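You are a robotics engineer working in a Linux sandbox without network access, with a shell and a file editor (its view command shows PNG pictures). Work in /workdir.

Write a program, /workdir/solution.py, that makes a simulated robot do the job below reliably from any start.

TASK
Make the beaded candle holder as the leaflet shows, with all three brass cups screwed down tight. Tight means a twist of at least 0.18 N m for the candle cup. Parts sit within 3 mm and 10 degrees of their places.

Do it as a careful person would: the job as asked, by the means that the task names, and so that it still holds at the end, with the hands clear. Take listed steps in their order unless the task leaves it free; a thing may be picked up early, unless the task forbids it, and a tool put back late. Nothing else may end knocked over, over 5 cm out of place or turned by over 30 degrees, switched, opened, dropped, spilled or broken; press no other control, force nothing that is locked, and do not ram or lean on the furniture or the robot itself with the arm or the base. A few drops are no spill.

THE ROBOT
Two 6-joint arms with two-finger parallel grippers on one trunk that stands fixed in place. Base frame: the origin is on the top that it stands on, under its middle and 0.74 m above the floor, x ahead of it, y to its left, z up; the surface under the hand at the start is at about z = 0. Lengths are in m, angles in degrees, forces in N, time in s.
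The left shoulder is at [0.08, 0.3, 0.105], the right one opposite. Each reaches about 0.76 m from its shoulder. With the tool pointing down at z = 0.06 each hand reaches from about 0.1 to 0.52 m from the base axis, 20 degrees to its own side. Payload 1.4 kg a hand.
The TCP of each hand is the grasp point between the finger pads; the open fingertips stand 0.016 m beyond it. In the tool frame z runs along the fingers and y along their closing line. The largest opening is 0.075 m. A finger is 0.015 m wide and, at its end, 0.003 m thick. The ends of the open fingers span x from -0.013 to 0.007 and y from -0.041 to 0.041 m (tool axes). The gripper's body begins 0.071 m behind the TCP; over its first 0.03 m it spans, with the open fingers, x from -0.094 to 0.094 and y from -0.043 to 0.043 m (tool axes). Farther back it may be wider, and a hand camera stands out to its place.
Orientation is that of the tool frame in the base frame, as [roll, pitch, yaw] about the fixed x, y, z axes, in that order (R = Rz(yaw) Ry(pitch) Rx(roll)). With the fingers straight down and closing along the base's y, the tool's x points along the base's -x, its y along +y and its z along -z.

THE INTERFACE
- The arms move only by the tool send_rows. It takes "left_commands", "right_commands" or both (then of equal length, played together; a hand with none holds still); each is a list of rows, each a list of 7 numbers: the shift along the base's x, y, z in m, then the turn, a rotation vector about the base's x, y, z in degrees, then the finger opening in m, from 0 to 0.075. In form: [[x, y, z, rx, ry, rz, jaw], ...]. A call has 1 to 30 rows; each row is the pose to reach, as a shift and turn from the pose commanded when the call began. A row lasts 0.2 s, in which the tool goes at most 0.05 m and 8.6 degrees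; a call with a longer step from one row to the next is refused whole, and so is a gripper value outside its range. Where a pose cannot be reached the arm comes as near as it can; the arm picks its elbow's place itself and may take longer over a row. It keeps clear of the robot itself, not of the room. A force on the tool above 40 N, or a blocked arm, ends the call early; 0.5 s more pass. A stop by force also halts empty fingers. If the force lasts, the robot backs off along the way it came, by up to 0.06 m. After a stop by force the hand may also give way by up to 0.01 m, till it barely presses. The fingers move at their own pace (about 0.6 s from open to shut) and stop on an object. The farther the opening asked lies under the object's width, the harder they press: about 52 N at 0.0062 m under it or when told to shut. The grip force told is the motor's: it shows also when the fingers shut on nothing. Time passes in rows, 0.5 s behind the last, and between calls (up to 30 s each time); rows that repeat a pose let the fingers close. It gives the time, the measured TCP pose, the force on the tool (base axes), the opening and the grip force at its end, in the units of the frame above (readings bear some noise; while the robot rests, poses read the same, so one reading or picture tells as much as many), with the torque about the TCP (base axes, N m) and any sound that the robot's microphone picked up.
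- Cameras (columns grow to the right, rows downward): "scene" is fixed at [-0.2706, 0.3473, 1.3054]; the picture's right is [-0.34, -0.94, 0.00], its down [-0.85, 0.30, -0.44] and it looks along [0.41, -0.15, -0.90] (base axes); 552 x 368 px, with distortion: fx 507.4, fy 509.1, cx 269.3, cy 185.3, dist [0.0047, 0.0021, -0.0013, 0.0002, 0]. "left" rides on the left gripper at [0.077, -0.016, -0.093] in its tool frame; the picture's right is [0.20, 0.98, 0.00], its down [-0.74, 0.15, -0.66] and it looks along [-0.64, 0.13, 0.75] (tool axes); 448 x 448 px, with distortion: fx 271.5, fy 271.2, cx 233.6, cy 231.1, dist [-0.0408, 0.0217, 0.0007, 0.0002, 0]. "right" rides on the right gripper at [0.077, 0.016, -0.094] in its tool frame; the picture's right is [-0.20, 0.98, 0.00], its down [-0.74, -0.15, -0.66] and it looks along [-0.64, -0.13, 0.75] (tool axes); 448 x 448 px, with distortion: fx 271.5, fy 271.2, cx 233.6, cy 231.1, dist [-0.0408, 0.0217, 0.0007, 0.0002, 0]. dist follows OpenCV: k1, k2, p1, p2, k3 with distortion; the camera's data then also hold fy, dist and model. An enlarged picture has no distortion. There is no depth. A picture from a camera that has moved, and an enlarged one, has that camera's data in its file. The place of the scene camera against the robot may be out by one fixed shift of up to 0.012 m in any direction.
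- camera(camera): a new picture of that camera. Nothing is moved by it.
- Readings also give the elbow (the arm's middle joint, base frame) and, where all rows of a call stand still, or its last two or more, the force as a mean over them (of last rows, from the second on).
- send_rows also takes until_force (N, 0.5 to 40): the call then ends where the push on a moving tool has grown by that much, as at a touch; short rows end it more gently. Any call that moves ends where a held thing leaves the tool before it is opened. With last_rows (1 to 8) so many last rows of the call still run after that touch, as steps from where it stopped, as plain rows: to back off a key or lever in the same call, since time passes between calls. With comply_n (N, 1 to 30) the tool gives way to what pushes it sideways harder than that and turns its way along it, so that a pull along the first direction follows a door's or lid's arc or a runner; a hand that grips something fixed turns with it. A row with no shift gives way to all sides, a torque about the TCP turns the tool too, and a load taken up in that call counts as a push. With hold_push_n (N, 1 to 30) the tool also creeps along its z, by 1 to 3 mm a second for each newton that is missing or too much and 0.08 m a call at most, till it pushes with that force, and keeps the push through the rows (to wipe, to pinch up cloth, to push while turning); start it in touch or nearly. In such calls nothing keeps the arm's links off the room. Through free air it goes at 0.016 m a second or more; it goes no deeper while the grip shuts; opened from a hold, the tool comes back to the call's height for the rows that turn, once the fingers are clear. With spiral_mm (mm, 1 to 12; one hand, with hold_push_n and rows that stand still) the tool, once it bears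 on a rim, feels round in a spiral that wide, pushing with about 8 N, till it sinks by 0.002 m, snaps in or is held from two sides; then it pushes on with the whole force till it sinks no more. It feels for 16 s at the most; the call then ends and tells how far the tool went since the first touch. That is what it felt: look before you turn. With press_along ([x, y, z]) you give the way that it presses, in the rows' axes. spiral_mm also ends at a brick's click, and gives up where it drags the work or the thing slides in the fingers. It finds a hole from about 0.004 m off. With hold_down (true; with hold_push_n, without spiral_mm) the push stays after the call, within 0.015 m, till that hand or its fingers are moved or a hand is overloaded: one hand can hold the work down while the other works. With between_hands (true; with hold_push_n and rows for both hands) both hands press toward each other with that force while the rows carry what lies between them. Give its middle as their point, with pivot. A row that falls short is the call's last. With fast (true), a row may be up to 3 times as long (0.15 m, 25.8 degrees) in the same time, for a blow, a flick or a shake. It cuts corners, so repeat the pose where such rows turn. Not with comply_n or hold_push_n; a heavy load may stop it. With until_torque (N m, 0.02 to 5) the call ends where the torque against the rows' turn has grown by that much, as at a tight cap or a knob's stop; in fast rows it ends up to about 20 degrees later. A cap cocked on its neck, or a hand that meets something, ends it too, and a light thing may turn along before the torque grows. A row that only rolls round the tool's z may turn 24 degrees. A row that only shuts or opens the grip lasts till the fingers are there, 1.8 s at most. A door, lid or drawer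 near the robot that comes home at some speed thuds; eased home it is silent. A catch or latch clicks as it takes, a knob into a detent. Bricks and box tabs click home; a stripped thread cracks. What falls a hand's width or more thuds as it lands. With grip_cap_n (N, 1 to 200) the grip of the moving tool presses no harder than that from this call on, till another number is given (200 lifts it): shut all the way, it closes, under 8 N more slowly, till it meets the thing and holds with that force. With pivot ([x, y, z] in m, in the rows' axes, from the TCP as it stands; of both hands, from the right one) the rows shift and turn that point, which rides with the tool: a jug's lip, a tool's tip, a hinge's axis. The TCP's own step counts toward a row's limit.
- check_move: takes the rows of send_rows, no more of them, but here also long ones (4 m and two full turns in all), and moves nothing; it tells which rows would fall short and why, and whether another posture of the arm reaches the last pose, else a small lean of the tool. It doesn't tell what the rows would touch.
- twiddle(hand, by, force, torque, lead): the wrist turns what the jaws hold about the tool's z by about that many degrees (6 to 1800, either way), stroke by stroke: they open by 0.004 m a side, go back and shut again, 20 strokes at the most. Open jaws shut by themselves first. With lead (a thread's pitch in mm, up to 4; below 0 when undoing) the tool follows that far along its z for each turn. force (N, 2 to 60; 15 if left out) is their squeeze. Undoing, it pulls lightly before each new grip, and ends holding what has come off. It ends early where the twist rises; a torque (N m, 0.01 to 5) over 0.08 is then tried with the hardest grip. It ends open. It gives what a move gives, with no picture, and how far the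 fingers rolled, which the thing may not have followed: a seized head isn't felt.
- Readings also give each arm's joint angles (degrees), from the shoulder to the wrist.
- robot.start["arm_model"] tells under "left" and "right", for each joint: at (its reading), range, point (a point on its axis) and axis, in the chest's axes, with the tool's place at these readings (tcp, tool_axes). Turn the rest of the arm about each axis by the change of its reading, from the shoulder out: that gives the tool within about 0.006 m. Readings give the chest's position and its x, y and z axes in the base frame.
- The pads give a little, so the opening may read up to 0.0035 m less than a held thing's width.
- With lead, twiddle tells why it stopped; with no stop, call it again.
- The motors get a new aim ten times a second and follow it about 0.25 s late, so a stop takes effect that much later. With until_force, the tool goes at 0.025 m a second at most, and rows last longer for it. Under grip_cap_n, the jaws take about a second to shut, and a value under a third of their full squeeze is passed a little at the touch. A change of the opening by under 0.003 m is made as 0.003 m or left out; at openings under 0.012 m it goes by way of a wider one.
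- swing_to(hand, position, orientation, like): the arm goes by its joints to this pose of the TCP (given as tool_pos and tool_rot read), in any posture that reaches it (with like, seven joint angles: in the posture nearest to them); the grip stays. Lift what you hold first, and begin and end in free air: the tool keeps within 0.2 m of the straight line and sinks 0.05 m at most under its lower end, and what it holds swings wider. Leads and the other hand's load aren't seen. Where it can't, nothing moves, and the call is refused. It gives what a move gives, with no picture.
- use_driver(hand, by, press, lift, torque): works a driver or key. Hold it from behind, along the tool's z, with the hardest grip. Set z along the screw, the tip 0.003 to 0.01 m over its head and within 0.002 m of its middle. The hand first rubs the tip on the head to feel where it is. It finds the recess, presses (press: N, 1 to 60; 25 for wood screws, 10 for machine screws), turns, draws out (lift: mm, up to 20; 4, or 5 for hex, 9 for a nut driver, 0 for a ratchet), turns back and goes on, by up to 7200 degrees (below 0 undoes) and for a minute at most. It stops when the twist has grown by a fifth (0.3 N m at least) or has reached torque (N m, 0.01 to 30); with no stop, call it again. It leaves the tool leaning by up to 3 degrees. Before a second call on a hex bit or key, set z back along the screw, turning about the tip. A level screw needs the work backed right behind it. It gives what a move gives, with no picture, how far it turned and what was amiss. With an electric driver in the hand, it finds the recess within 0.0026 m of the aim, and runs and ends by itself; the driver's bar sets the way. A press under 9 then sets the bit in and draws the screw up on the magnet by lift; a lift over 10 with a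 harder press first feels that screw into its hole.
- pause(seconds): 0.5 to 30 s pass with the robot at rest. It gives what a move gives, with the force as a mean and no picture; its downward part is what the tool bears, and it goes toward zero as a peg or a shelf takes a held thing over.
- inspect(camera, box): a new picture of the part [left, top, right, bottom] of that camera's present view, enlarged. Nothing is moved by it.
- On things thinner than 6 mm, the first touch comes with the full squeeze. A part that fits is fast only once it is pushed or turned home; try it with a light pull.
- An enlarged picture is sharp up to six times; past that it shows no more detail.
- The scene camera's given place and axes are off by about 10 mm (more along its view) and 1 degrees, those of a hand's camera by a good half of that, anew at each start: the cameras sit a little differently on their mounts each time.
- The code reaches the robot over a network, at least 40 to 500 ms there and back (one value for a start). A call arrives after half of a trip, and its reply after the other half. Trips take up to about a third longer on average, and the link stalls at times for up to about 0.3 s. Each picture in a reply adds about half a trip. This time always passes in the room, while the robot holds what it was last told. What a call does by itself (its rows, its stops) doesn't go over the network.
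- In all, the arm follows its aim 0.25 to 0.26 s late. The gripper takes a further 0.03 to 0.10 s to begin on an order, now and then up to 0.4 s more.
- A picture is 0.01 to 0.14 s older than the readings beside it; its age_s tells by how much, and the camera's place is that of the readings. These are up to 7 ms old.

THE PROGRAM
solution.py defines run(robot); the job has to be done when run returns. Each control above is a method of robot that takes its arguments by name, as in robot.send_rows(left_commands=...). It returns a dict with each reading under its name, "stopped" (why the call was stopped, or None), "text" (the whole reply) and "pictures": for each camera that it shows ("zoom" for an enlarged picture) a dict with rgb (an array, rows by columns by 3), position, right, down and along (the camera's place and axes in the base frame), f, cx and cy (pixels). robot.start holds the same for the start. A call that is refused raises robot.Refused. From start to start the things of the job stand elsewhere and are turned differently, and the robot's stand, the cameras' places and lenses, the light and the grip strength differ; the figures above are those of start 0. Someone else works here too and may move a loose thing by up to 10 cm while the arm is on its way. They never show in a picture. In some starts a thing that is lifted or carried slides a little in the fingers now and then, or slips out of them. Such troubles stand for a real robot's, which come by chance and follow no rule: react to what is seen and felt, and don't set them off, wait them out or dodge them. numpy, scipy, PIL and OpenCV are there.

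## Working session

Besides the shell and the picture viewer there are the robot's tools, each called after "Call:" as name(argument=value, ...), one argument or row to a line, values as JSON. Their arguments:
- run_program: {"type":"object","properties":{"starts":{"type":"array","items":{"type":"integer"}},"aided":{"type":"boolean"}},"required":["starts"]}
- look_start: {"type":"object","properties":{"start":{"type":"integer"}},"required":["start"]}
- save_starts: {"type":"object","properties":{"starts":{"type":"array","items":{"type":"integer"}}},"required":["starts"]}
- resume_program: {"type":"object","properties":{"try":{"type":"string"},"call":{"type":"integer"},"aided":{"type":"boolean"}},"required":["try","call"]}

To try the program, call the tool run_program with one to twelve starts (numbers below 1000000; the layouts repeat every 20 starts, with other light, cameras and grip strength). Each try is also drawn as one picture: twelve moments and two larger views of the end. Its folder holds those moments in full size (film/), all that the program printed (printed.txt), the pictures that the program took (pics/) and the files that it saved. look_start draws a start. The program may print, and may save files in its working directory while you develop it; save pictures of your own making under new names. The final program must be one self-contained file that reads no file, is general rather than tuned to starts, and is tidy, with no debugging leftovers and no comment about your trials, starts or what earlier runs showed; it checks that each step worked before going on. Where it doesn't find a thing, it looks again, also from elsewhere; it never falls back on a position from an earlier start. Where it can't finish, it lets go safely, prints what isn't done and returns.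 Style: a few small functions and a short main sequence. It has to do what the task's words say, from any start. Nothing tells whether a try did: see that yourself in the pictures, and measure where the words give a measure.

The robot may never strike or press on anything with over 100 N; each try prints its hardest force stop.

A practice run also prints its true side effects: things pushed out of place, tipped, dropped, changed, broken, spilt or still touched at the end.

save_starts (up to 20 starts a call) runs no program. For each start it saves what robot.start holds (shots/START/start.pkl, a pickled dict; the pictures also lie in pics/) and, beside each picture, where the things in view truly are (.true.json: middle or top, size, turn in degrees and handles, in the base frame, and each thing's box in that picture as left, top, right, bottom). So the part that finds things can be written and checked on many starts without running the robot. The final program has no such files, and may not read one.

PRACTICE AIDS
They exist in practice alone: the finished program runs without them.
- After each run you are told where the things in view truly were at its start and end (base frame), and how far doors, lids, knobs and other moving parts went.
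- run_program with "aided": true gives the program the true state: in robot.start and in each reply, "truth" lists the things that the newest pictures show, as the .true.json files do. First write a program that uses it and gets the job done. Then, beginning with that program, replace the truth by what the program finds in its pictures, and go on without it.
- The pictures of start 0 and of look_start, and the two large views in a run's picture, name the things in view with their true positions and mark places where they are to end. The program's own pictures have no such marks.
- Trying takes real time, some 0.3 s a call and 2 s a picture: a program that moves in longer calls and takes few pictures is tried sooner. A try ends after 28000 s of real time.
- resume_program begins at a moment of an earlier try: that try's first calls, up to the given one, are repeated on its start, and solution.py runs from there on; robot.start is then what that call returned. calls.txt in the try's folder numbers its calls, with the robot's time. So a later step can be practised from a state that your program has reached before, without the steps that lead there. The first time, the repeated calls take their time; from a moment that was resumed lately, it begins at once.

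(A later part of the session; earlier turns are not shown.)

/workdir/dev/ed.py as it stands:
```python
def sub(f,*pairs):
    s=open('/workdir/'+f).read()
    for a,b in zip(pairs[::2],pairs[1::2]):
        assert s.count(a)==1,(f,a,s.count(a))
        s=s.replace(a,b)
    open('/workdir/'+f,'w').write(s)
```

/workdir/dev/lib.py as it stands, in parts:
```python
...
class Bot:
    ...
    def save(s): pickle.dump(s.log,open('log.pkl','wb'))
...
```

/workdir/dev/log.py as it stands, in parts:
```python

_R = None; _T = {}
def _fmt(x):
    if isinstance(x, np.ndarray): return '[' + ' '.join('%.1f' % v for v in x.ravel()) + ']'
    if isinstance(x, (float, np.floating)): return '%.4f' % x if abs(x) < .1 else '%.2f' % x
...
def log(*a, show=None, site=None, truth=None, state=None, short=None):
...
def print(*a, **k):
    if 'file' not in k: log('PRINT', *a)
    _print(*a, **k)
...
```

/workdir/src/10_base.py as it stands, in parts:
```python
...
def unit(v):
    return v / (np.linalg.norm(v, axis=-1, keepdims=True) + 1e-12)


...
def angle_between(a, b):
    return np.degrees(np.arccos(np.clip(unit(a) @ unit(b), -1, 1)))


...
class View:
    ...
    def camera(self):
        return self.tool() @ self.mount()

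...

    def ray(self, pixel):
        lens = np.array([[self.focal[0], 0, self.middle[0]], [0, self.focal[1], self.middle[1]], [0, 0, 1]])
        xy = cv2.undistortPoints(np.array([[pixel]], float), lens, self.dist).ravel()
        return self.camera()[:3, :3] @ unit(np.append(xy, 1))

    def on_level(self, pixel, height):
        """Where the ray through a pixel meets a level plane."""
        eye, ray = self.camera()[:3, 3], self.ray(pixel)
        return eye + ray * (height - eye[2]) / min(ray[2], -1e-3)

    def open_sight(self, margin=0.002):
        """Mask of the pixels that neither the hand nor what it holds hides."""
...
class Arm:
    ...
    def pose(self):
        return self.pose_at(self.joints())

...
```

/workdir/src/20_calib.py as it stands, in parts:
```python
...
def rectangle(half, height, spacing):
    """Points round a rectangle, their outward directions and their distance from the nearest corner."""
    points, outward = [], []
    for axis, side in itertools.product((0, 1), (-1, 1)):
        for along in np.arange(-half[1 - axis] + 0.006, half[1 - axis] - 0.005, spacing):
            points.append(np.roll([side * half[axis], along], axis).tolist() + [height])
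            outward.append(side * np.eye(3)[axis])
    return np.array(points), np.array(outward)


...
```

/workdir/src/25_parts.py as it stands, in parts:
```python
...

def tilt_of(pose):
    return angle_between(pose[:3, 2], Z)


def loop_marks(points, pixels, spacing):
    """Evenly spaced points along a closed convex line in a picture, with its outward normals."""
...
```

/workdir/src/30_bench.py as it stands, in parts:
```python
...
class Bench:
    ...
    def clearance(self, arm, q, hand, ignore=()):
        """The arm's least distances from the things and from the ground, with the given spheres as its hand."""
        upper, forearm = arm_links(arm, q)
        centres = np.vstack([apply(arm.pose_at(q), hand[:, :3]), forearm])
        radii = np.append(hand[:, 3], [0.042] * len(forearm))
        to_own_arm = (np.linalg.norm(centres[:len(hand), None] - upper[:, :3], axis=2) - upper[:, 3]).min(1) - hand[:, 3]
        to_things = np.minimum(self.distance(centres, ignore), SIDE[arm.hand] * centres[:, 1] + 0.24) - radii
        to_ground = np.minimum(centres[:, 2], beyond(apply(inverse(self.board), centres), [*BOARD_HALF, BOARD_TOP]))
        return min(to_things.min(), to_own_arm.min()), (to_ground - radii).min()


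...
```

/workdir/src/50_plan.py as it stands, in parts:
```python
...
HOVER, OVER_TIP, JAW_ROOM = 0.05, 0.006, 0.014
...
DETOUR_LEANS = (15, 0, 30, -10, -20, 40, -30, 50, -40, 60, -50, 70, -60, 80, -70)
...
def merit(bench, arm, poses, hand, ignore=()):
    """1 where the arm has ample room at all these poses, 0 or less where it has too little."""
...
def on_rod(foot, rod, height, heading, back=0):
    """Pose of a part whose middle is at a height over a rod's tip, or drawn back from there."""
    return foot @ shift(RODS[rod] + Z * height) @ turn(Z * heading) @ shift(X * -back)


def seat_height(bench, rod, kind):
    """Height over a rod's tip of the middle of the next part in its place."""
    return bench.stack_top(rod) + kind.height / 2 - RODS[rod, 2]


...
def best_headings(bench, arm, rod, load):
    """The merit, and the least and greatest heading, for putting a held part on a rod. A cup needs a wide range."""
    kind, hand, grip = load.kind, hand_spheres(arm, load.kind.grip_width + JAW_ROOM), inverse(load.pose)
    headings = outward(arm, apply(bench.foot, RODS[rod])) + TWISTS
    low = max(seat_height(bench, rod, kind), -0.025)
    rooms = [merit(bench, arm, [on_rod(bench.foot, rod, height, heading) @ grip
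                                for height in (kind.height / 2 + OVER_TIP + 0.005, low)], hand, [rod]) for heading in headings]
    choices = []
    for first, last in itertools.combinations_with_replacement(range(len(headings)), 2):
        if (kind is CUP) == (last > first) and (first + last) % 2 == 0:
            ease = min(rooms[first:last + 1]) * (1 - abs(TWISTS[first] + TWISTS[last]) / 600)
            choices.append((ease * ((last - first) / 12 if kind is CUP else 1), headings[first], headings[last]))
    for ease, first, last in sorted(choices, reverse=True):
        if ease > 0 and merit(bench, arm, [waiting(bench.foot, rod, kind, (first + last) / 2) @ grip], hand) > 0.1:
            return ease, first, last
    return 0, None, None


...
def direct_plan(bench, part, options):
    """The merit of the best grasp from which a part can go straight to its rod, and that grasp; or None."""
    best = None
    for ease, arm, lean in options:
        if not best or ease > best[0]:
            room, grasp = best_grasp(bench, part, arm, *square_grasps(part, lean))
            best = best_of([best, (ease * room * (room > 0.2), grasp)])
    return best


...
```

```bash
cd /workdir/dev; python - <<'EOF'
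from ed import sub
sub('src/25_parts.py', '''def tilt_of(pose):
    return angle_between(pose[:3, 2], Z)


''', '')
sub('dev/log.py', '_R = None; _T = {}\n', '''_R = None; _T = {}
def tilt_of(pose): return angle_between(pose[:3, 2], Z)
''')
sub('src/10_base.py', '''    def on_level(self, pixel, height):
        """Where the ray through a pixel meets a level plane."""
        eye, ray = self.camera()[:3, 3], self.ray(pixel)
        return eye + ray * (height - eye[2]) / min(ray[2], -1e-3)

''', '',
'''    def ray(self, pixel):
        lens = np.array([[self.focal[0], 0, self.middle[0]], [0, self.focal[1], self.middle[1]], [0, 0, 1]])
        xy = cv2.undistortPoints(np.array([[pixel]], float), lens, self.dist).ravel()
        return self.camera()[:3, :3] @ unit(np.append(xy, 1))

''', '')
sub('src/20_calib.py', '"""Points round a rectangle, their outward directions and their distance from the nearest corner."""',
 '"""Points round a rectangle, and their outward directions."""')
sub('src/30_bench.py',
'''        to_own_arm = (np.linalg.norm(centres[:len(hand), None] - upper[:, :3], axis=2) - upper[:, 3]).min(1) - hand[:, 3]
''',
'''        to_own_arm = np.linalg.norm(centres[:len(hand), None] - upper[:, :3], axis=2) - upper[:, 3] - hand[:, 3:]
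''')
sub('src/50_plan.py',
'''    low = max(seat_height(bench, rod, kind), -0.025)
    rooms = [merit(bench, arm, [on_rod(bench.foot, rod, height, heading) @ grip
                                for height in (kind.height / 2 + OVER_TIP + 0.005, low)], hand, [rod]) for heading in headings]
''',
'''    heights = kind.height / 2 + OVER_TIP + 0.005, max(seat_height(bench, rod, kind), -0.025)
    rooms = [merit(bench, arm, [on_rod(bench.foot, rod, height, heading) @ grip for height in heights], hand, [rod])
             for heading in headings]
''',
'''    best = None
    for (grasps, worth), lean, arm in itertools.product(((square_grasps, 1), (rough_grasps, 0.2)), DETOUR_LEANS, bench.arms):
''',
'''    best, styles = None, ((square_grasps, 1), (rough_grasps, 0.2))
    for (grasps, worth), lean, arm in itertools.product(styles, DETOUR_LEANS, bench.arms):
''')
EOF
grep -n "\.ray(" ../src/*.py; python strip.py; cd ..; python -c "import solution"; grep -n "#" solution.py | grep -v -- "-----" | cut -c1-170
```

```text
1685 lines
big calibrate 27
big free_way 28
undefined set()
132:        self.middle = np.array([picture["cx"], picture["cy"]]) - 0.5  # counted from the first pixel's middle
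186:# Cross sections of a finger: z, least x, thickness.
204:REST = {"left": polar(60, 0.2, 0.24, 22), "right": polar(0, 0.2, 0.24, 22)}  # of an idle hand
205:SWING_PLAY = 0.11  # the first joint trails its motor by this much
216:        self.load = None  # the part in the fingers, with its pose in the tool's frame
340:RODS = np.array([[0, 0.09, 0.095], [0, 0, 0.116], [0, -0.09, 0.161]])  # tips: short, middle, long
342:FINGERTIP = np.array([0.006, 0.00165, 0.015])  # the corner that is uppermost in the hand's picture
587:HOLE = [(0.0047, 0), (0.0037, 0.001)]  # radius and depth of the two ends of its chamfer
644:REACHES = (0.004, 0.0025, 0.002, 0.0015, 0.001, 0.0006)  # within which edges are sought as a fit goes on
767:LEAFLET_HALF, LEAFLET_SLOPE = 0.21, 0.68  # half its width, and how far it leans back for its height
801:        self.tried = []  # the grasps that were tried for the present part
802:        self.lookouts = itertools.cycle((1, 0.8, 0.9))  # each look round is from other places
972:# Swing, reach, height and lean of the hand for pictures that cover the table; the last shows a plain stretch.
1102:ROD_LEANS = (25, 30, 35, 40, 20)  # of the fingers to a part's axis, for putting it on a rod
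1104:GROUND_LEANS = (-20, 38)  # the least and the most with which the hand can stand a part down
1271:EMPTY = 0.011  # fingers that shut farther than this hold no part
1272:CLEAR_SHARE = 0.6  # of a part's edges must show for it to count as seen
1418:# Aims ahead of a rod and beside it, try after try. The soft arm gives way outward as it pushes down.
1518:CUP_CAUGHT, CUP_SEATED = 0.013, 0.009  # heights of a cup's middle over the tip at the thread's two ends
1611:MISHAPS = (Trouble, ValueError, cv2.error)  # the last two come of pictures or poses that make no sense
```

```bash
cd /workdir; cp solution.py dev/final_v1.py
```

```text
(no output)
```

Call:
run_program(
  starts=[42,43,44,45,47,49,53,54,48,56,51,40],
  aided=false,
)

```text
start 42: the program ran to its end; ended at 2142 s after 1136 calls; force stops 0; side effects: none; picture: runs/032_start42/film.png
truly, at the start (base frame, m): large bead middle [0.479, -0.146, 0.029], turned 124.0 degrees; small bead middle [0.193, 0.332, 0.011], turned -54.0 degrees; large bead middle [0.435, 0.379, 0.029], turned 66.0 degrees; round bead middle [0.23, 0.258, 0.025], turned 125.0 degrees; round bead middle [0.208, 0.007, 0.013], turned 17.0 degrees; disc bead middle [0.169, 0.232, 0.008], turned -23.0 degrees; faceted bead middle [0.32, 0.492, 0.014], turned -117.0 degrees; small bead middle [0.301, -0.207, 0.011], turned 39.0 degrees; candle cup middle [0.242, -0.067, 0.03], turned -53.0 degrees; candle cup middle [0.208, 0.157, 0.018], turned 151.0 degrees; candle cup middle [0.403, -0.138, 0.03], turned -99.0 degrees; slate foot middle [0.355, 0.135, 0.086], turned -90.0 degrees; candle board middle [0.355, 0.135, 0.006], turned -90.0 degrees; candle holder leaflet middle [0.617, 0.137, 0.133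], turned -93.0 degrees; polish bottle middle [0.245, -0.51, 0.041], turned -90.0 degrees; care kit leaflet middle [0.464, -0.565, 0.133], turned -90.0 degrees
truly, at the end (base frame, m): large bead middle [0.356, 0.221, 0.048], turned 35.0 degrees; disc bead middle [0.354, 0.131, 0.073], turned 136.0 degrees; round bead middle [0.354, 0.042, 0.078], turned 66.0 degrees; large bead middle [0.355, 0.131, 0.048], turned -106.0 degrees; round bead middle [0.354, 0.131, 0.094], turned 4.0 degrees; disc bead middle [0.353, 0.042, 0.099], turned -44.0 degrees; faceted bead middle [0.353, 0.042, 0.119], turned -162.0 degrees; small bead middle [0.353, 0.042, 0.141], turned 68.0 degrees; candle cup middle [0.355, 0.131, 0.125], turned -51.0 degrees; candle cup middle [0.356, 0.221, 0.104], turned 106.0 degrees; candle cup middle [0.354, 0.041, 0.17], turned -119.0 degrees; polish bottle middle [0.245, -0.51, 0.041], turned -90.0 degrees; oil vial middle [0.145, -0.545, 0.034], turned -90.0 degrees; care kit leaflet middle [0.464, -0.565, 0.133], turned -90.0 degrees; slate foot middle [0.355, 0.131, 0.086], turned -91.0 degrees
Trouble: the candle cup is not where it was
Trouble: the arm fell short

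start 43: the program ran to its end; ended at 1482 s after 736 calls; force stops 0; side effects: none; picture: runs/032_start43/film.png
truly, at the start (base frame, m): large bead middle [0.426, -0.048, 0.029], turned -41.0 degrees; small bead middle [0.204, 0.262, 0.011], turned -14.0 degrees; large bead middle [0.436, 0.362, 0.029], turned 100.0 degrees; disc bead middle [0.245, 0.042, 0.02], turned -95.0 degrees; round bead middle [0.294, 0.425, 0.025], turned 91.0 degrees; large bead middle [0.462, -0.118, 0.029], turned -77.0 degrees; round bead middle [0.137, -0.135, 0.013], turned 41.0 degrees; disc bead middle [0.24, 0.428, 0.02], turned -34.0 degrees; faceted bead middle [0.275, 0.16, 0.024], turned -139.0 degrees; small bead middle [0.263, 0.1, 0.023], turned -17.0 degrees; candle cup middle [0.206, 0.133, 0.018], turned 90.0 degrees; candle cup middle [0.189, -0.084, 0.018], turned 166.0 degrees; candle cup middle [0.463, 0.231, 0.03], turned -7.0 degrees; slate foot middle [0.355, 0.135, 0.086], turned -90.0 degrees; candle board middle [0.355, 0.135, 0.006], turned -90.0 degrees; candle holder leaflet middle [0.614, 0.125, 0.133], turned -90.0 degrees
truly, at the end (base frame, m): large bead middle [0.356, 0.134, 0.048], turned -18.0 degrees; small bead middle [0.354, 0.044, 0.141], turned -77.0 degrees; large bead middle [0.354, 0.224, 0.048], turned 77.0 degrees; disc bead middle [0.356, 0.135, 0.073], turned -67.0 degrees; round bead middle [0.356, 0.134, 0.094], turned 39.0 degrees; large bead middle [0.355, 0.044, 0.048], turned -52.0 degrees; round bead middle [0.355, 0.044, 0.078], turned 54.0 degrees; disc bead middle [0.355, 0.045, 0.099], turned -113.0 degrees; faceted bead middle [0.354, 0.044, 0.119], turned -150.0 degrees; candle cup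 middle [0.355, 0.224, 0.104], turned 98.0 degrees; candle cup middle [0.355, 0.134, 0.125], turned -172.0 degrees; candle cup middle [0.355, 0.044, 0.17], turned -15.0 degrees; polish bottle middle [0.245, -0.51, 0.041], turned -90.0 degrees; care kit leaflet middle [0.464, -0.565, 0.133], turned -90.0 degrees; slate foot middle [0.355, 0.134, 0.086], turned -90.0 degrees; candle board middle [0.355, 0.135, 0.006], turned -90.0 degrees

start 44: the program ran to its end; ended at 1595 s after 862 calls; force stops 0; side effects: none; picture: runs/032_start44/film.png
truly, at the start (base frame, m): large bead middle [0.194, -0.063, 0.017], turned -128.0 degrees; small bead middle [0.449, 0.27, 0.023], turned -137.0 degrees; large bead middle [0.332, 0.53, 0.018], turned 24.0 degrees; disc bead middle [0.261, 0.222, 0.02], turned 133.0 degrees; round bead middle [0.171, 0.275, 0.013], turned 72.0 degrees; large bead middle [0.357, -0.226, 0.017], turned -143.0 degrees; round bead middle [0.2, -0.196, 0.013], turned -85.0 degrees; disc bead middle [0.238, 0.476, 0.008], turned -31.0 degrees; faceted bead middle [0.341, 0.393, 0.024], turned 162.0 degrees; small bead middle [0.374, -0.025, 0.023], turned 78.0 degrees; candle cup middle [0.412, 0.414, 0.03], turned 77.0 degrees; candle cup middle [0.207, 0.051, 0.02], turned 158.0 degrees; slate foot middle [0.355, 0.135, 0.086], turned -90.0 degrees; candle board middle [0.355, 0.135, 0.006], turned -90.0 degrees; candle holder leaflet middle [0.613, 0.093, 0.133], turned -86.0 degrees; polish bottle middle [0.245, -0.51, 0.041], turned -90.0 degrees
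truly, at the end (base frame, m): large bead middle [0.355, 0.045, 0.048], turned -134.0 degrees; large bead middle [0.355, 0.225, 0.048], turned 47.0 degrees; disc bead middle [0.354, 0.045, 0.099], turned 109.0 degrees; large bead middle [0.355, 0.134, 0.048], turned -98.0 degrees; round bead middle [0.355, 0.044, 0.078], turned -48.0 degrees; disc bead middle [0.355, 0.135, 0.073], turned -101.0 degrees; faceted bead middle [0.354, 0.044, 0.119], turned 101.0 degrees; small bead middle [0.354, 0.045, 0.141], turned 29.0 degrees; candle cup middle [0.355, 0.224, 0.104], turned 30.0 degrees; candle cup middle [0.355, 0.044, 0.17], turned -78.0 degrees; candle cup middle [0.355, 0.134, 0.125], turned -66.0 degrees; polish bottle middle [0.245, -0.51, 0.041], turned -90.0 degrees; care kit leaflet middle [0.464, -0.565, 0.133], turned -90.0 degrees; slate foot middle [0.355, 0.134, 0.086], turned -90.0 degrees
Trouble: the small bead is not where it was

start 45: the program ran to its end; ended at 1859 s after 868 calls; force stops 0; side effects: none; picture: runs/032_start45/film.png
truly, at the start (base frame, m): large bead middle [0.405, -0.046, 0.029], turned -61.0 degrees; small bead middle [0.254, 0.084, 0.023], turned 144.0 degrees; large bead middle [0.176, 0.317, 0.017], turned 155.0 degrees; disc bead middle [0.375, -0.168, 0.02], turned 120.0 degrees; round bead middle [0.44, 0.493, 0.013], turned -70.0 degrees; large bead middle [0.193, -0.071, 0.017], turned 99.0 degrees; round bead middle [0.457, -0.164, 0.025], turned -79.0 degrees; disc bead middle [0.438, 0.258, 0.02], turned -107.0 degrees; faceted bead middle [0.212, 0.138, 0.015], turned -31.0 degrees; small bead middle [0.439, -0.229, 0.011], turned 54.0 degrees; candle cup middle [0.29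, 0.323, 0.03], turned 53.0 degrees; candle cup middle [0.27, -0.112, 0.03], turned -77.0 degrees; slate foot middle [0.355, 0.135, 0.086], turned -90.0 degrees; candle board middle [0.355, 0.135, 0.006], turned -90.0 degrees; candle holder leaflet middle [0.615, 0.167, 0.133], turned -90.0 degrees; polish bottle middle [0.245, -0.51, 0.041], turned -90.0 degrees
truly, at the end (base frame, m): large bead middle [0.356, 0.223, 0.048], turned -33.0 degrees; small bead middle [0.355, 0.224, 0.075], turned 172.0 degrees; large bead middle [0.354, 0.045, 0.048], turned 141.0 degrees; disc bead middle [0.355, 0.134, 0.073], turned 171.0 degrees; round bead middle [0.355, 0.134, 0.094], turned -126.0 degrees; large bead middle [0.354, 0.135, 0.048], turned 141.0 degrees; round bead middle [0.353, 0.044, 0.078], turned -46.0 degrees; disc bead middle [0.353, 0.044, 0.099], turned -59.0 degrees; faceted bead middle [0.354, 0.044, 0.119], turned -134.0 degrees; small bead middle [0.353, 0.044, 0.141], turned 85.0 degrees; candle cup middle [0.356, 0.224, 0.104], turned 10.0 degrees; candle cup middle [0.354, 0.044, 0.17], turned 116.0 degrees; candle cup middle [0.355, 0.134, 0.125], turned -31.0 degrees; polish bottle middle [0.245, -0.51, 0.041], turned -90.0 degrees; care kit leaflet middle [0.464, -0.565, 0.133], turned -90.0 degrees
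Trouble: the candle cup is not in the fingers

start 47: the program ran to its end; ended at 1470 s after 745 calls; force stops 0; side effects: none; picture: runs/032_start47/film.png
truly, at the start (base frame, m): large bead middle [0.312, -0.078, 0.029], turned 108.0 degrees; small bead middle [0.147, 0.387, 0.011], turned -116.0 degrees; large bead middle [0.207, 0.496, 0.017], turned 168.0 degrees; disc bead middle [0.166, -0.032, 0.015], turned -90.0 degrees; round bead middle [0.194, 0.049, 0.025], turned -39.0 degrees; large bead middle [0.16, -0.196, 0.017], turned 103.0 degrees; round bead middle [0.377, -0.19, 0.013], turned 135.0 degrees; disc bead middle [0.185, 0.122, 0.02], turned 51.0 degrees; faceted bead middle [0.156, 0.233, 0.012], turned 13.0 degrees; small bead middle [0.394, -0.033, 0.023], turned -11.0 degrees; candle cup middle [0.24, 0.314, 0.03], turned 70.0 degrees; candle cup middle [0.126, 0.029, 0.018], turned -127.0 degrees; candle cup middle [0.226, -0.065, 0.03], turned 9.0 degrees; slate foot middle [0.305, 0.135, 0.086], turned -90.0 degrees; candle board middle [0.305, 0.135, 0.006], turned -90.0 degrees; candle holder leaflet middle [0.572, 0.076, 0.133], turned -93.0 degrees
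truly, at the end (base frame, m): large bead middle [0.305, 0.133, 0.048], turned 122.0 degrees; small bead middle [0.304, 0.044, 0.141], turned 123.0 degrees; large bead middle [0.306, 0.224, 0.048], turned 101.0 degrees; disc bead middle [0.305, 0.045, 0.099], turned 161.0 degrees; round bead middle [0.305, 0.044, 0.078], turned -43.0 degrees; large bead middle [0.305, 0.043, 0.048], turned 149.0 degrees; round bead middle [0.305, 0.133, 0.094], turned 117.0 degrees; disc bead middle [0.305, 0.133, 0.073], turned 35.0 degrees; faceted bead middle [0.304, 0.044, 0.119], turned -35.0 degrees; candle cup middle [0.305, 0.224, 0.104], turned 6.0 degrees; candle cup middle [0.305, 0.044, 0.17], turned -133.0 degrees; candle cup middle [0.305, 0.134, 0.125], turned 18.0 degrees; polish bottle middle [0.195, -0.51, 0.041], turned -90.0 degrees; care kit leaflet middle [0.414, -0.565, 0.133], turned -90.0 degrees; slate foot middle [0.305, 0.134, 0.086], turned -90.0 degrees; candle board middle [0.305, 0.134, 0.006], turned -90.0 degrees

start 49: the program ran to its end; ended at 1536 s after 835 calls; force stops 0; side effects: none; picture: runs/032_start49/film.png
truly, at the start (base frame, m): large bead middle [0.309, -0.176, 0.029], turned 0.0 degrees; small bead middle [0.45, 0.283, 0.023], turned 44.0 degrees; large bead middle [0.359, 0.469, 0.017], turned 12.0 degrees; disc bead middle [0.263, 0.117, 0.02], turned 64.0 degrees; round bead middle [0.197, 0.262, 0.013], turned 83.0 degrees; large bead middle [0.507, -0.288, 0.017], turned -76.0 degrees; round bead middle [0.277, -0.033, 0.025], turned -106.0 degrees; disc bead middle [0.403, 0.353, 0.015], turned 27.0 degrees; faceted bead middle [0.255, 0.332, 0.024], turned -17.0 degrees; small bead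 middle [0.166, -0.104, 0.011], turned -105.0 degrees; candle cup middle [0.177, -0.215, 0.018], turned 55.0 degrees; candle cup middle [0.377, -0.139, 0.03], turned -146.0 degrees; slate foot middle [0.355, 0.035, 0.086], turned -90.0 degrees; candle board middle [0.355, 0.035, 0.006], turned -90.0 degrees; candle holder leaflet middle [0.615, 0.02, 0.133], turned -89.0 degrees; polish bottle middle [0.245, -0.61, 0.041], turned -90.0 degrees
truly, at the end (base frame, m): large bead middle [0.356, 0.035, 0.048], turned 20.0 degrees; small bead middle [0.357, 0.123, 0.075], turned 10.0 degrees; large bead middle [0.357, 0.123, 0.048], turned -47.0 degrees; disc bead middle [0.356, 0.035, 0.073], turned 51.0 degrees; round bead middle [0.356, 0.034, 0.094], turned 36.0 degrees; large bead middle [0.356, -0.055, 0.048], turned -33.0 degrees; round bead middle [0.355, -0.056, 0.078], turned -122.0 degrees; disc bead middle [0.355, -0.056, 0.099], turned -104.0 degrees; faceted bead middle [0.356, -0.057, 0.119], turned -125.0 degrees; small bead middle [0.356, -0.057, 0.141], turned -127.0 degrees; candle cup middle [0.357, 0.124, 0.104], turned -55.0 degrees; candle cup middle [0.356, -0.056, 0.17], turned 96.0 degrees; candle cup middle [0.356, 0.034, 0.125], turned 143.0 degrees; polish bottle middle [0.245, -0.61, 0.041], turned -90.0 degrees; slate foot middle [0.356, 0.034, 0.086], turned -90.0 degrees; oil vial middle [0.145, -0.645, 0.034], turned -90.0 degrees

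start 53: the program ran to its end; ended at 1832 s after 873 calls; force stops 0; side effects: none; picture: runs/032_start53/film.png
truly, at the start (base frame, m): large bead middle [0.477, -0.117, 0.029], turned -23.0 degrees; small bead middle [0.165, 0.365, 0.011], turned 101.0 degrees; disc bead middle [0.355, -0.2, 0.008], turned -60.0 degrees; round bead middle [0.375, 0.48, 0.013], turned -145.0 degrees; large bead middle [0.199, -0.017, 0.017], turned 141.0 degrees; round bead middle [0.425, -0.051, 0.025], turned 23.0 degrees; disc bead middle [0.216, 0.365, 0.015], turned 128.0 degrees; faceted bead middle [0.412, 0.331, 0.024], turned 109.0 degrees; small bead middle [0.445, 0.012, 0.023], turned 81.0 degrees; candle cup middle [0.292, 0.493, 0.018], turned -77.0 degrees; candle cup middle [0.338, -0.053, 0.03], turned -44.0 degrees; candle cup middle [0.229, -0.191, 0.018], turned -145.0 degrees; slate foot middle [0.355, 0.135, 0.086], turned -90.0 degrees; candle board middle [0.355, 0.135, 0.006], turned -90.0 degrees; care kit leaflet middle [0.464, -0.565, 0.133], turned -90.0 degrees; candle holder leaflet middle [0.623, 0.192, 0.133], turned -89.0 degrees
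truly, at the end (base frame, m): large bead middle [0.356, 0.134, 0.048], turned 5.0 degrees; small bead middle [0.356, 0.045, 0.141], turned -25.0 degrees; large bead middle [0.355, 0.225, 0.048], turned -88.0 degrees; disc bead middle [0.356, 0.134, 0.073], turned -45.0 degrees; round bead middle [0.355, 0.135, 0.094], turned 165.0 degrees; large bead middle [0.356, 0.044, 0.048], turned 153.0 degrees; round bead middle [0.356, 0.045, 0.078], turned 42.0 degrees; disc bead middle [0.356, 0.045, 0.099], turned 65.0 degrees; faceted bead middle [0.355, 0.045, 0.119], turned 55.0 degrees; small bead middle [0.355, 0.224, 0.075], turned 114.0 degrees; candle cup middle [0.356, 0.224, 0.104], turned -146.0 degrees; candle cup middle [0.356, 0.134, 0.125], turned -31.0 degrees; candle cup middle [0.356, 0.044, 0.17], turned -173.0 degrees; polish bottle middle [0.245, -0.51, 0.041], turned -90.0 degrees; care kit leaflet middle [0.464, -0.565, 0.133], turned -90.0 degrees; slate foot middle [0.356, 0.134, 0.086], turned -90.0 degrees

start 54: the program ran to its end; ended at 1501 s after 782 calls; force stops 0; side effects: none; picture: runs/032_start54/film.png
truly, at the start (base frame, m): large bead middle [0.165, 0.028, 0.017], turned -19.0 degrees; large bead middle [0.17, 0.34, 0.017], turned -161.0 degrees; disc bead middle [0.272, 0.004, 0.02], turned 113.0 degrees; round bead middle [0.303, 0.479, 0.013], turned -144.0 degrees; large bead middle [0.311, -0.202, 0.017], turned 163.0 degrees; round bead middle [0.453, -0.108, 0.025], turned 12.0 degrees; disc bead middle [0.422, 0.427, 0.02], turned -121.0 degrees; faceted bead middle [0.402, 0.362, 0.024], turned 12.0 degrees; small bead middle [0.438, -0.056, 0.023], turned 116.0 degrees; candle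 cup middle [0.468, 0.361, 0.03], turned -89.0 degrees; candle cup middle [0.191, -0.083, 0.018], turned -70.0 degrees; candle cup middle [0.215, -0.158, 0.019], turned 87.0 degrees; slate foot middle [0.355, 0.135, 0.086], turned -90.0 degrees; candle board middle [0.355, 0.135, 0.006], turned -90.0 degrees; candle holder leaflet middle [0.622, 0.168, 0.133], turned -89.0 degrees; care kit leaflet middle [0.464, -0.565, 0.133], turned -90.0 degrees
truly, at the end (base frame, m): large bead middle [0.355, 0.225, 0.048], turned 36.0 degrees; small bead middle [0.355, 0.224, 0.075], turned 65.0 degrees; large bead middle [0.356, 0.044, 0.048], turned 81.0 degrees; disc bead middle [0.355, 0.134, 0.073], turned 125.0 degrees; round bead middle [0.354, 0.135, 0.094], turned 149.0 degrees; large bead middle [0.355, 0.135, 0.048], turned 166.0 degrees; round bead middle [0.355, 0.044, 0.078], turned 13.0 degrees; disc bead middle [0.355, 0.044, 0.099], turned 175.0 degrees; faceted bead middle [0.355, 0.044, 0.119], turned -42.0 degrees; small bead middle [0.355, 0.044, 0.141], turned 129.0 degrees; candle cup middle [0.355, 0.224, 0.104], turned -128.0 degrees; candle cup middle [0.355, 0.134, 0.125], turned -41.0 degrees; candle cup middle [0.355, 0.044, 0.17], turned 81.0 degrees; polish bottle middle [0.245, -0.51, 0.041], turned -90.0 degrees; care kit leaflet middle [0.464, -0.565, 0.133], turned -90.0 degrees; slate foot middle [0.355, 0.134, 0.086], turned -90.0 degrees

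start 48: the program ran to its end; ended at 1445 s after 760 calls; force stops 0; side effects: none; picture: runs/032_start48/film.png
truly, at the start (base frame, m): large bead middle [0.478, -0.088, 0.017], turned -72.0 degrees; small bead middle [0.423, 0.367, 0.023], turned 82.0 degrees; large bead middle [0.317, 0.527, 0.017], turned 140.0 degrees; disc bead middle [0.274, -0.121, 0.02], turned -87.0 degrees; round bead middle [0.232, 0.464, 0.025], turned -83.0 degrees; large bead middle [0.436, -0.155, 0.017], turned -47.0 degrees; round bead middle [0.267, 0.02, 0.025], turned 85.0 degrees; disc bead middle [0.165, 0.533, 0.008], turned -76.0 degrees; faceted bead middle [0.24, 0.532, 0.012], turned 118.0 degrees; small bead middle [0.308, -0.169, 0.011], turned -65.0 degrees; candle cup middle [0.159, 0.271, 0.021], turned -79.0 degrees; candle cup middle [0.118, 0.44, 0.018], turned -107.0 degrees; candle cup middle [0.221, 0.14, 0.03], turned 71.0 degrees; slate foot middle [0.305, 0.185, 0.086], turned -90.0 degrees; candle holder leaflet middle [0.572, 0.251, 0.133], turned -88.0 degrees; candle board middle [0.305, 0.185, 0.006], turned -90.0 degrees
truly, at the end (base frame, m): large bead middle [0.304, 0.185, 0.048], turned -53.0 degrees; large bead middle [0.305, 0.275, 0.048], turned 89.0 degrees; disc bead middle [0.304, 0.185, 0.073], turned -56.0 degrees; round bead middle [0.304, 0.184, 0.094], turned -160.0 degrees; large bead middle [0.304, 0.096, 0.048], turned -8.0 degrees; round bead middle [0.304, 0.095, 0.078], turned 93.0 degrees; disc bead middle [0.304, 0.096, 0.099], turned 174.0 degrees; faceted bead middle [0.303, 0.095, 0.119], turned 30.0 degrees; small bead middle [0.304, 0.095, 0.141], turned -38.0 degrees; candle cup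 middle [0.304, 0.095, 0.17], turned -146.0 degrees; candle cup middle [0.305, 0.275, 0.104], turned 130.0 degrees; candle cup middle [0.305, 0.185, 0.125], turned 63.0 degrees; polish bottle middle [0.195, -0.46, 0.041], turned -90.0 degrees; care kit leaflet middle [0.414, -0.515, 0.133], turned -90.0 degrees; oil vial middle [0.095, -0.495, 0.034], turned -90.0 degrees; slate foot middle [0.305, 0.185, 0.086], turned -90.0 degrees

start 56: the program ran to its end; ended at 1612 s after 785 calls; force stops 0; side effects: none; picture: runs/032_start56/film.png
truly, at the start (base frame, m): large bead middle [0.407, -0.055, 0.029], turned 158.0 degrees; small bead middle [0.399, 0.383, 0.023], turned -117.0 degrees; large bead middle [0.193, 0.556, 0.017], turned -180.0 degrees; disc bead middle [0.223, 0.055, 0.02], turned 8.0 degrees; round bead middle [0.213, 0.134, 0.025], turned 179.0 degrees; large bead middle [0.146, -0.005, 0.017], turned 66.0 degrees; round bead middle [0.334, -0.15, 0.013], turned -175.0 degrees; disc bead middle [0.151, 0.413, 0.008], turned 175.0 degrees; faceted bead middle [0.16, 0.363, 0.014], turned -19.0 degrees; small bead middle [0.254, 0.006, 0.023], turned 58.0 degrees; candle cup middle [0.413, 0.284, 0.03], turned 114.0 degrees; candle cup middle [0.213, 0.185, 0.03], turned 90.0 degrees; candle cup middle [0.391, 0.041, 0.03], turned -22.0 degrees; slate foot middle [0.305, 0.185, 0.086], turned -90.0 degrees; candle board middle [0.305, 0.185, 0.006], turned -90.0 degrees; candle holder leaflet middle [0.577, 0.212, 0.133], turned -90.0 degrees
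truly, at the end (base frame, m): large bead middle [0.305, 0.184, 0.048], turned -168.0 degrees; small bead middle [0.306, 0.274, 0.075], turned -140.0 degrees; large bead middle [0.305, 0.275, 0.048], turned 113.0 degrees; disc bead middle [0.305, 0.185, 0.073], turned 10.0 degrees; round bead middle [0.305, 0.185, 0.094], turned -126.0 degrees; large bead middle [0.306, 0.094, 0.048], turned 66.0 degrees; round bead middle [0.304, 0.094, 0.078], turned -163.0 degrees; disc bead middle [0.305, 0.094, 0.099], turned 173.0 degrees; faceted bead middle [0.305, 0.094, 0.119], turned -78.0 degrees; small bead middle [0.305, 0.094, 0.141], turned 56.0 degrees; candle cup middle [0.306, 0.274, 0.104], turned 125.0 degrees; candle cup middle [0.306, 0.184, 0.125], turned 55.0 degrees; candle cup middle [0.305, 0.094, 0.17], turned -40.0 degrees; polish bottle middle [0.195, -0.46, 0.041], turned -90.0 degrees; care kit leaflet middle [0.414, -0.515, 0.133], turned -90.0 degrees; oil vial middle [0.095, -0.495, 0.034], turned -90.0 degrees

start 51: the program ran to its end; ended at 1756 s after 966 calls; force stops 0; side effects: none; picture: runs/032_start51/film.png
truly, at the start (base frame, m): large bead middle [0.542, -0.196, 0.018], turned -32.0 degrees; small bead middle [0.185, 0.344, 0.012], turned -42.0 degrees; large bead middle [0.274, 0.288, 0.029], turned 122.0 degrees; disc bead middle [0.381, -0.196, 0.008], turned 46.0 degrees; round bead middle [0.438, 0.417, 0.025], turned -67.0 degrees; large bead middle [0.399, -0.049, 0.029], turned -89.0 degrees; round bead middle [0.232, 0.004, 0.025], turned 87.0 degrees; disc bead middle [0.457, 0.242, 0.02], turned -45.0 degrees; faceted bead middle [0.183, 0.227, 0.012], turned -17.0 degrees; small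 bead middle [0.467, -0.031, 0.023], turned 140.0 degrees; candle cup middle [0.335, 0.437, 0.03], turned -5.0 degrees; candle cup middle [0.326, -0.112, 0.03], turned -107.0 degrees; candle cup middle [0.253, -0.168, 0.03], turned -29.0 degrees; slate foot middle [0.355, 0.135, 0.086], turned -90.0 degrees; candle board middle [0.355, 0.135, 0.006], turned -90.0 degrees; candle holder leaflet middle [0.614, 0.149, 0.133], turned -91.0 degrees
truly, at the end (base frame, m): large bead middle [0.355, 0.044, 0.048], turned -59.0 degrees; small bead middle [0.356, 0.044, 0.141], turned 155.0 degrees; large bead middle [0.355, 0.224, 0.048], turned 93.0 degrees; disc bead middle [0.356, 0.044, 0.099], turned 40.0 degrees; round bead middle [0.355, 0.133, 0.094], turned -118.0 degrees; large bead middle [0.355, 0.135, 0.048], turned -68.0 degrees; round bead middle [0.356, 0.044, 0.078], turned 114.0 degrees; disc bead middle [0.355, 0.134, 0.073], turned -104.0 degrees; faceted bead middle [0.356, 0.044, 0.119], turned -169.0 degrees; small bead middle [0.355, 0.224, 0.075], turned 128.0 degrees; candle cup middle [0.355, 0.224, 0.104], turned -69.0 degrees; candle cup middle [0.355, 0.134, 0.125], turned -95.0 degrees; candle cup middle [0.355, 0.044, 0.17], turned -22.0 degrees; polish bottle middle [0.245, -0.51, 0.041], turned -90.0 degrees; care kit leaflet middle [0.464, -0.565, 0.133], turned -90.0 degrees; slate foot middle [0.355, 0.134, 0.086], turned -90.0 degrees
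Trouble: the rod is out of reach
Trouble: the faceted bead is not where it was

start 40: the program ran to its end; ended at 1674 s after 871 calls; force stops 0; side effects: none; picture: runs/032_start40/film.png
truly, at the start (base frame, m): large bead middle [0.399, -0.076, 0.029], turned 160.0 degrees; small bead middle [0.143, 0.377, 0.011], turned 54.0 degrees; large bead middle [0.237, 0.54, 0.017], turned -95.0 degrees; disc bead middle [0.381, 0.068, 0.02], turned -86.0 degrees; round bead middle [0.232, 0.053, 0.025], turned -120.0 degrees; large bead middle [0.114, -0.025, 0.017], turned 179.0 degrees; round bead middle [0.153, 0.03, 0.013], turned -104.0 degrees; disc bead middle [0.267, 0.385, 0.02], turned 167.0 degrees; faceted bead middle [0.197, 0.408, 0.024], turned 139.0 degrees; small bead middle [0.199, -0.166, 0.011], turned -147.0 degrees; candle cup middle [0.157, 0.198, 0.019], turned 54.0 degrees; candle cup middle [0.395, 0.36, 0.03], turned -18.0 degrees; candle cup middle [0.139, -0.104, 0.018], turned -100.0 degrees; slate foot middle [0.305, 0.185, 0.086], turned -90.0 degrees; candle holder leaflet middle [0.565, 0.222, 0.133], turned -93.0 degrees; candle board middle [0.305, 0.185, 0.006], turned -90.0 degrees
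truly, at the end (base frame, m): large bead middle [0.304, 0.185, 0.048], turned -174.0 degrees; small bead middle [0.305, 0.094, 0.141], turned -48.0 degrees; large bead middle [0.306, 0.274, 0.048], turned -151.0 degrees; disc bead middle [0.305, 0.094, 0.099], turned -124.0 degrees; round bead middle [0.305, 0.094, 0.078], turned -90.0 degrees; large bead middle [0.305, 0.094, 0.048], turned 99.0 degrees; round bead middle [0.304, 0.185, 0.094], turned -97.0 degrees; disc bead middle [0.304, 0.184, 0.073], turned 128.0 degrees; faceted bead middle [0.305, 0.094, 0.119], turned 31.0 degrees; candle cup middle [0.305, 0.094, 0.17], turned -68.0 degrees; candle cup middle [0.305, 0.274, 0.104], turned -37.0 degrees; candle cup middle [0.305, 0.184, 0.125], turned -68.0 degrees; polish bottle middle [0.195, -0.46, 0.041], turned -90.0 degrees; care kit leaflet middle [0.414, -0.515, 0.133], turned -90.0 degrees; oil vial middle [0.095, -0.495, 0.034], turned -90.0 degrees; slate foot middle [0.305, 0.184, 0.086], turned -90.0 degrees
Trouble: the candle cup is not clearly seen in the fingers
```

```bash
cd /workdir; ls runs/032_start42 runs/032_start42/film; cat dev/mont.py; python -c "
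from PIL import Image
print(Image.open('runs/032_start42/film.png').size)"
```

```text
runs/032_start42:
calls.txt
film
film.png
pics
printed.txt
solution.py

runs/032_start42/film:
00_0s.png
01_50s.png
02_119s.png
03_190s.png
04_307s.png
05_475s.png
06_771s.png
07_953s.png
08_1176s.png
09_1455s.png
10_1790s.png
11_2142s.png
import sys,glob
from PIL import Image,ImageDraw
def mont(fs,out='pics/t.png',cols=3,size=448):
    rows=(len(fs)+cols-1)//cols
    W=Image.new('RGB',(size*cols,size*rows))
    for i,f in enumerate(fs):
        im=Image.open(f).convert('RGB') if isinstance(f,str) else Image.fromarray(f)
        k=size/max(im.size); im=im.resize((int(im.size[0]*k),int(im.size[1]*k)),Image.LANCZOS)
        if isinstance(f,str): ImageDraw.Draw(im).text((2,2),f.split('/')[-1],fill=(255,255,0))
        W.paste(im,((i%cols)*size,(i//cols)*size))
    W.save('/workdir/'+out)
if __name__=='__main__':
    mont(sys.argv[3:],cols=int(sys.argv[1]),size=int(sys.argv[2]))
(1280, 1000)
```

View /workdir/runs/032_start42/film.png

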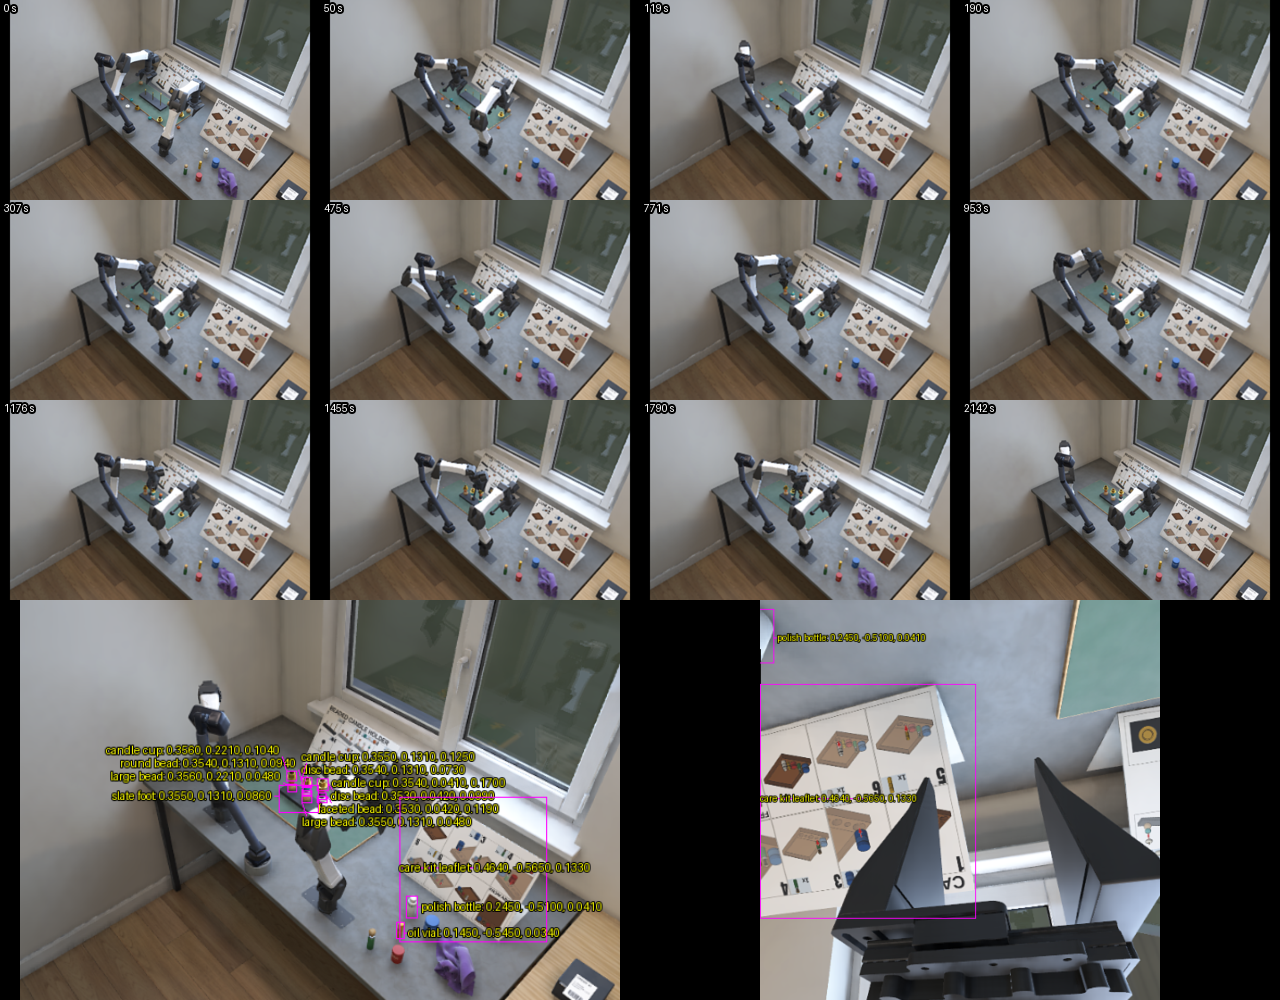

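```bash
cd /workdir; python - <<'EOF'
import glob,sys
sys.path.insert(0,'dev')
from PIL import Image, ImageDraw
ims=[]
W=Image.new('RGB',(448*4,448*3))
for i,d in enumerate(sorted(glob.glob('runs/032_start*'))):
    fs=sorted([f for f in glob.glob(d+'/pics/*.png') if 'zoom' not in f and 'scene' not in f], key=lambda f:int(f.split('/')[-1].split('_')[0]))
    im=Image.open(fs[-1]).convert('RGB').rotate(180); ImageDraw.Draw(im).text((4,4),fs[-1][5:],fill=(255,255,0))
    W.paste(im,(i%4*448,i//4*448))
W.save('pics/t.png')
EOF
```

```text
(no output)
```

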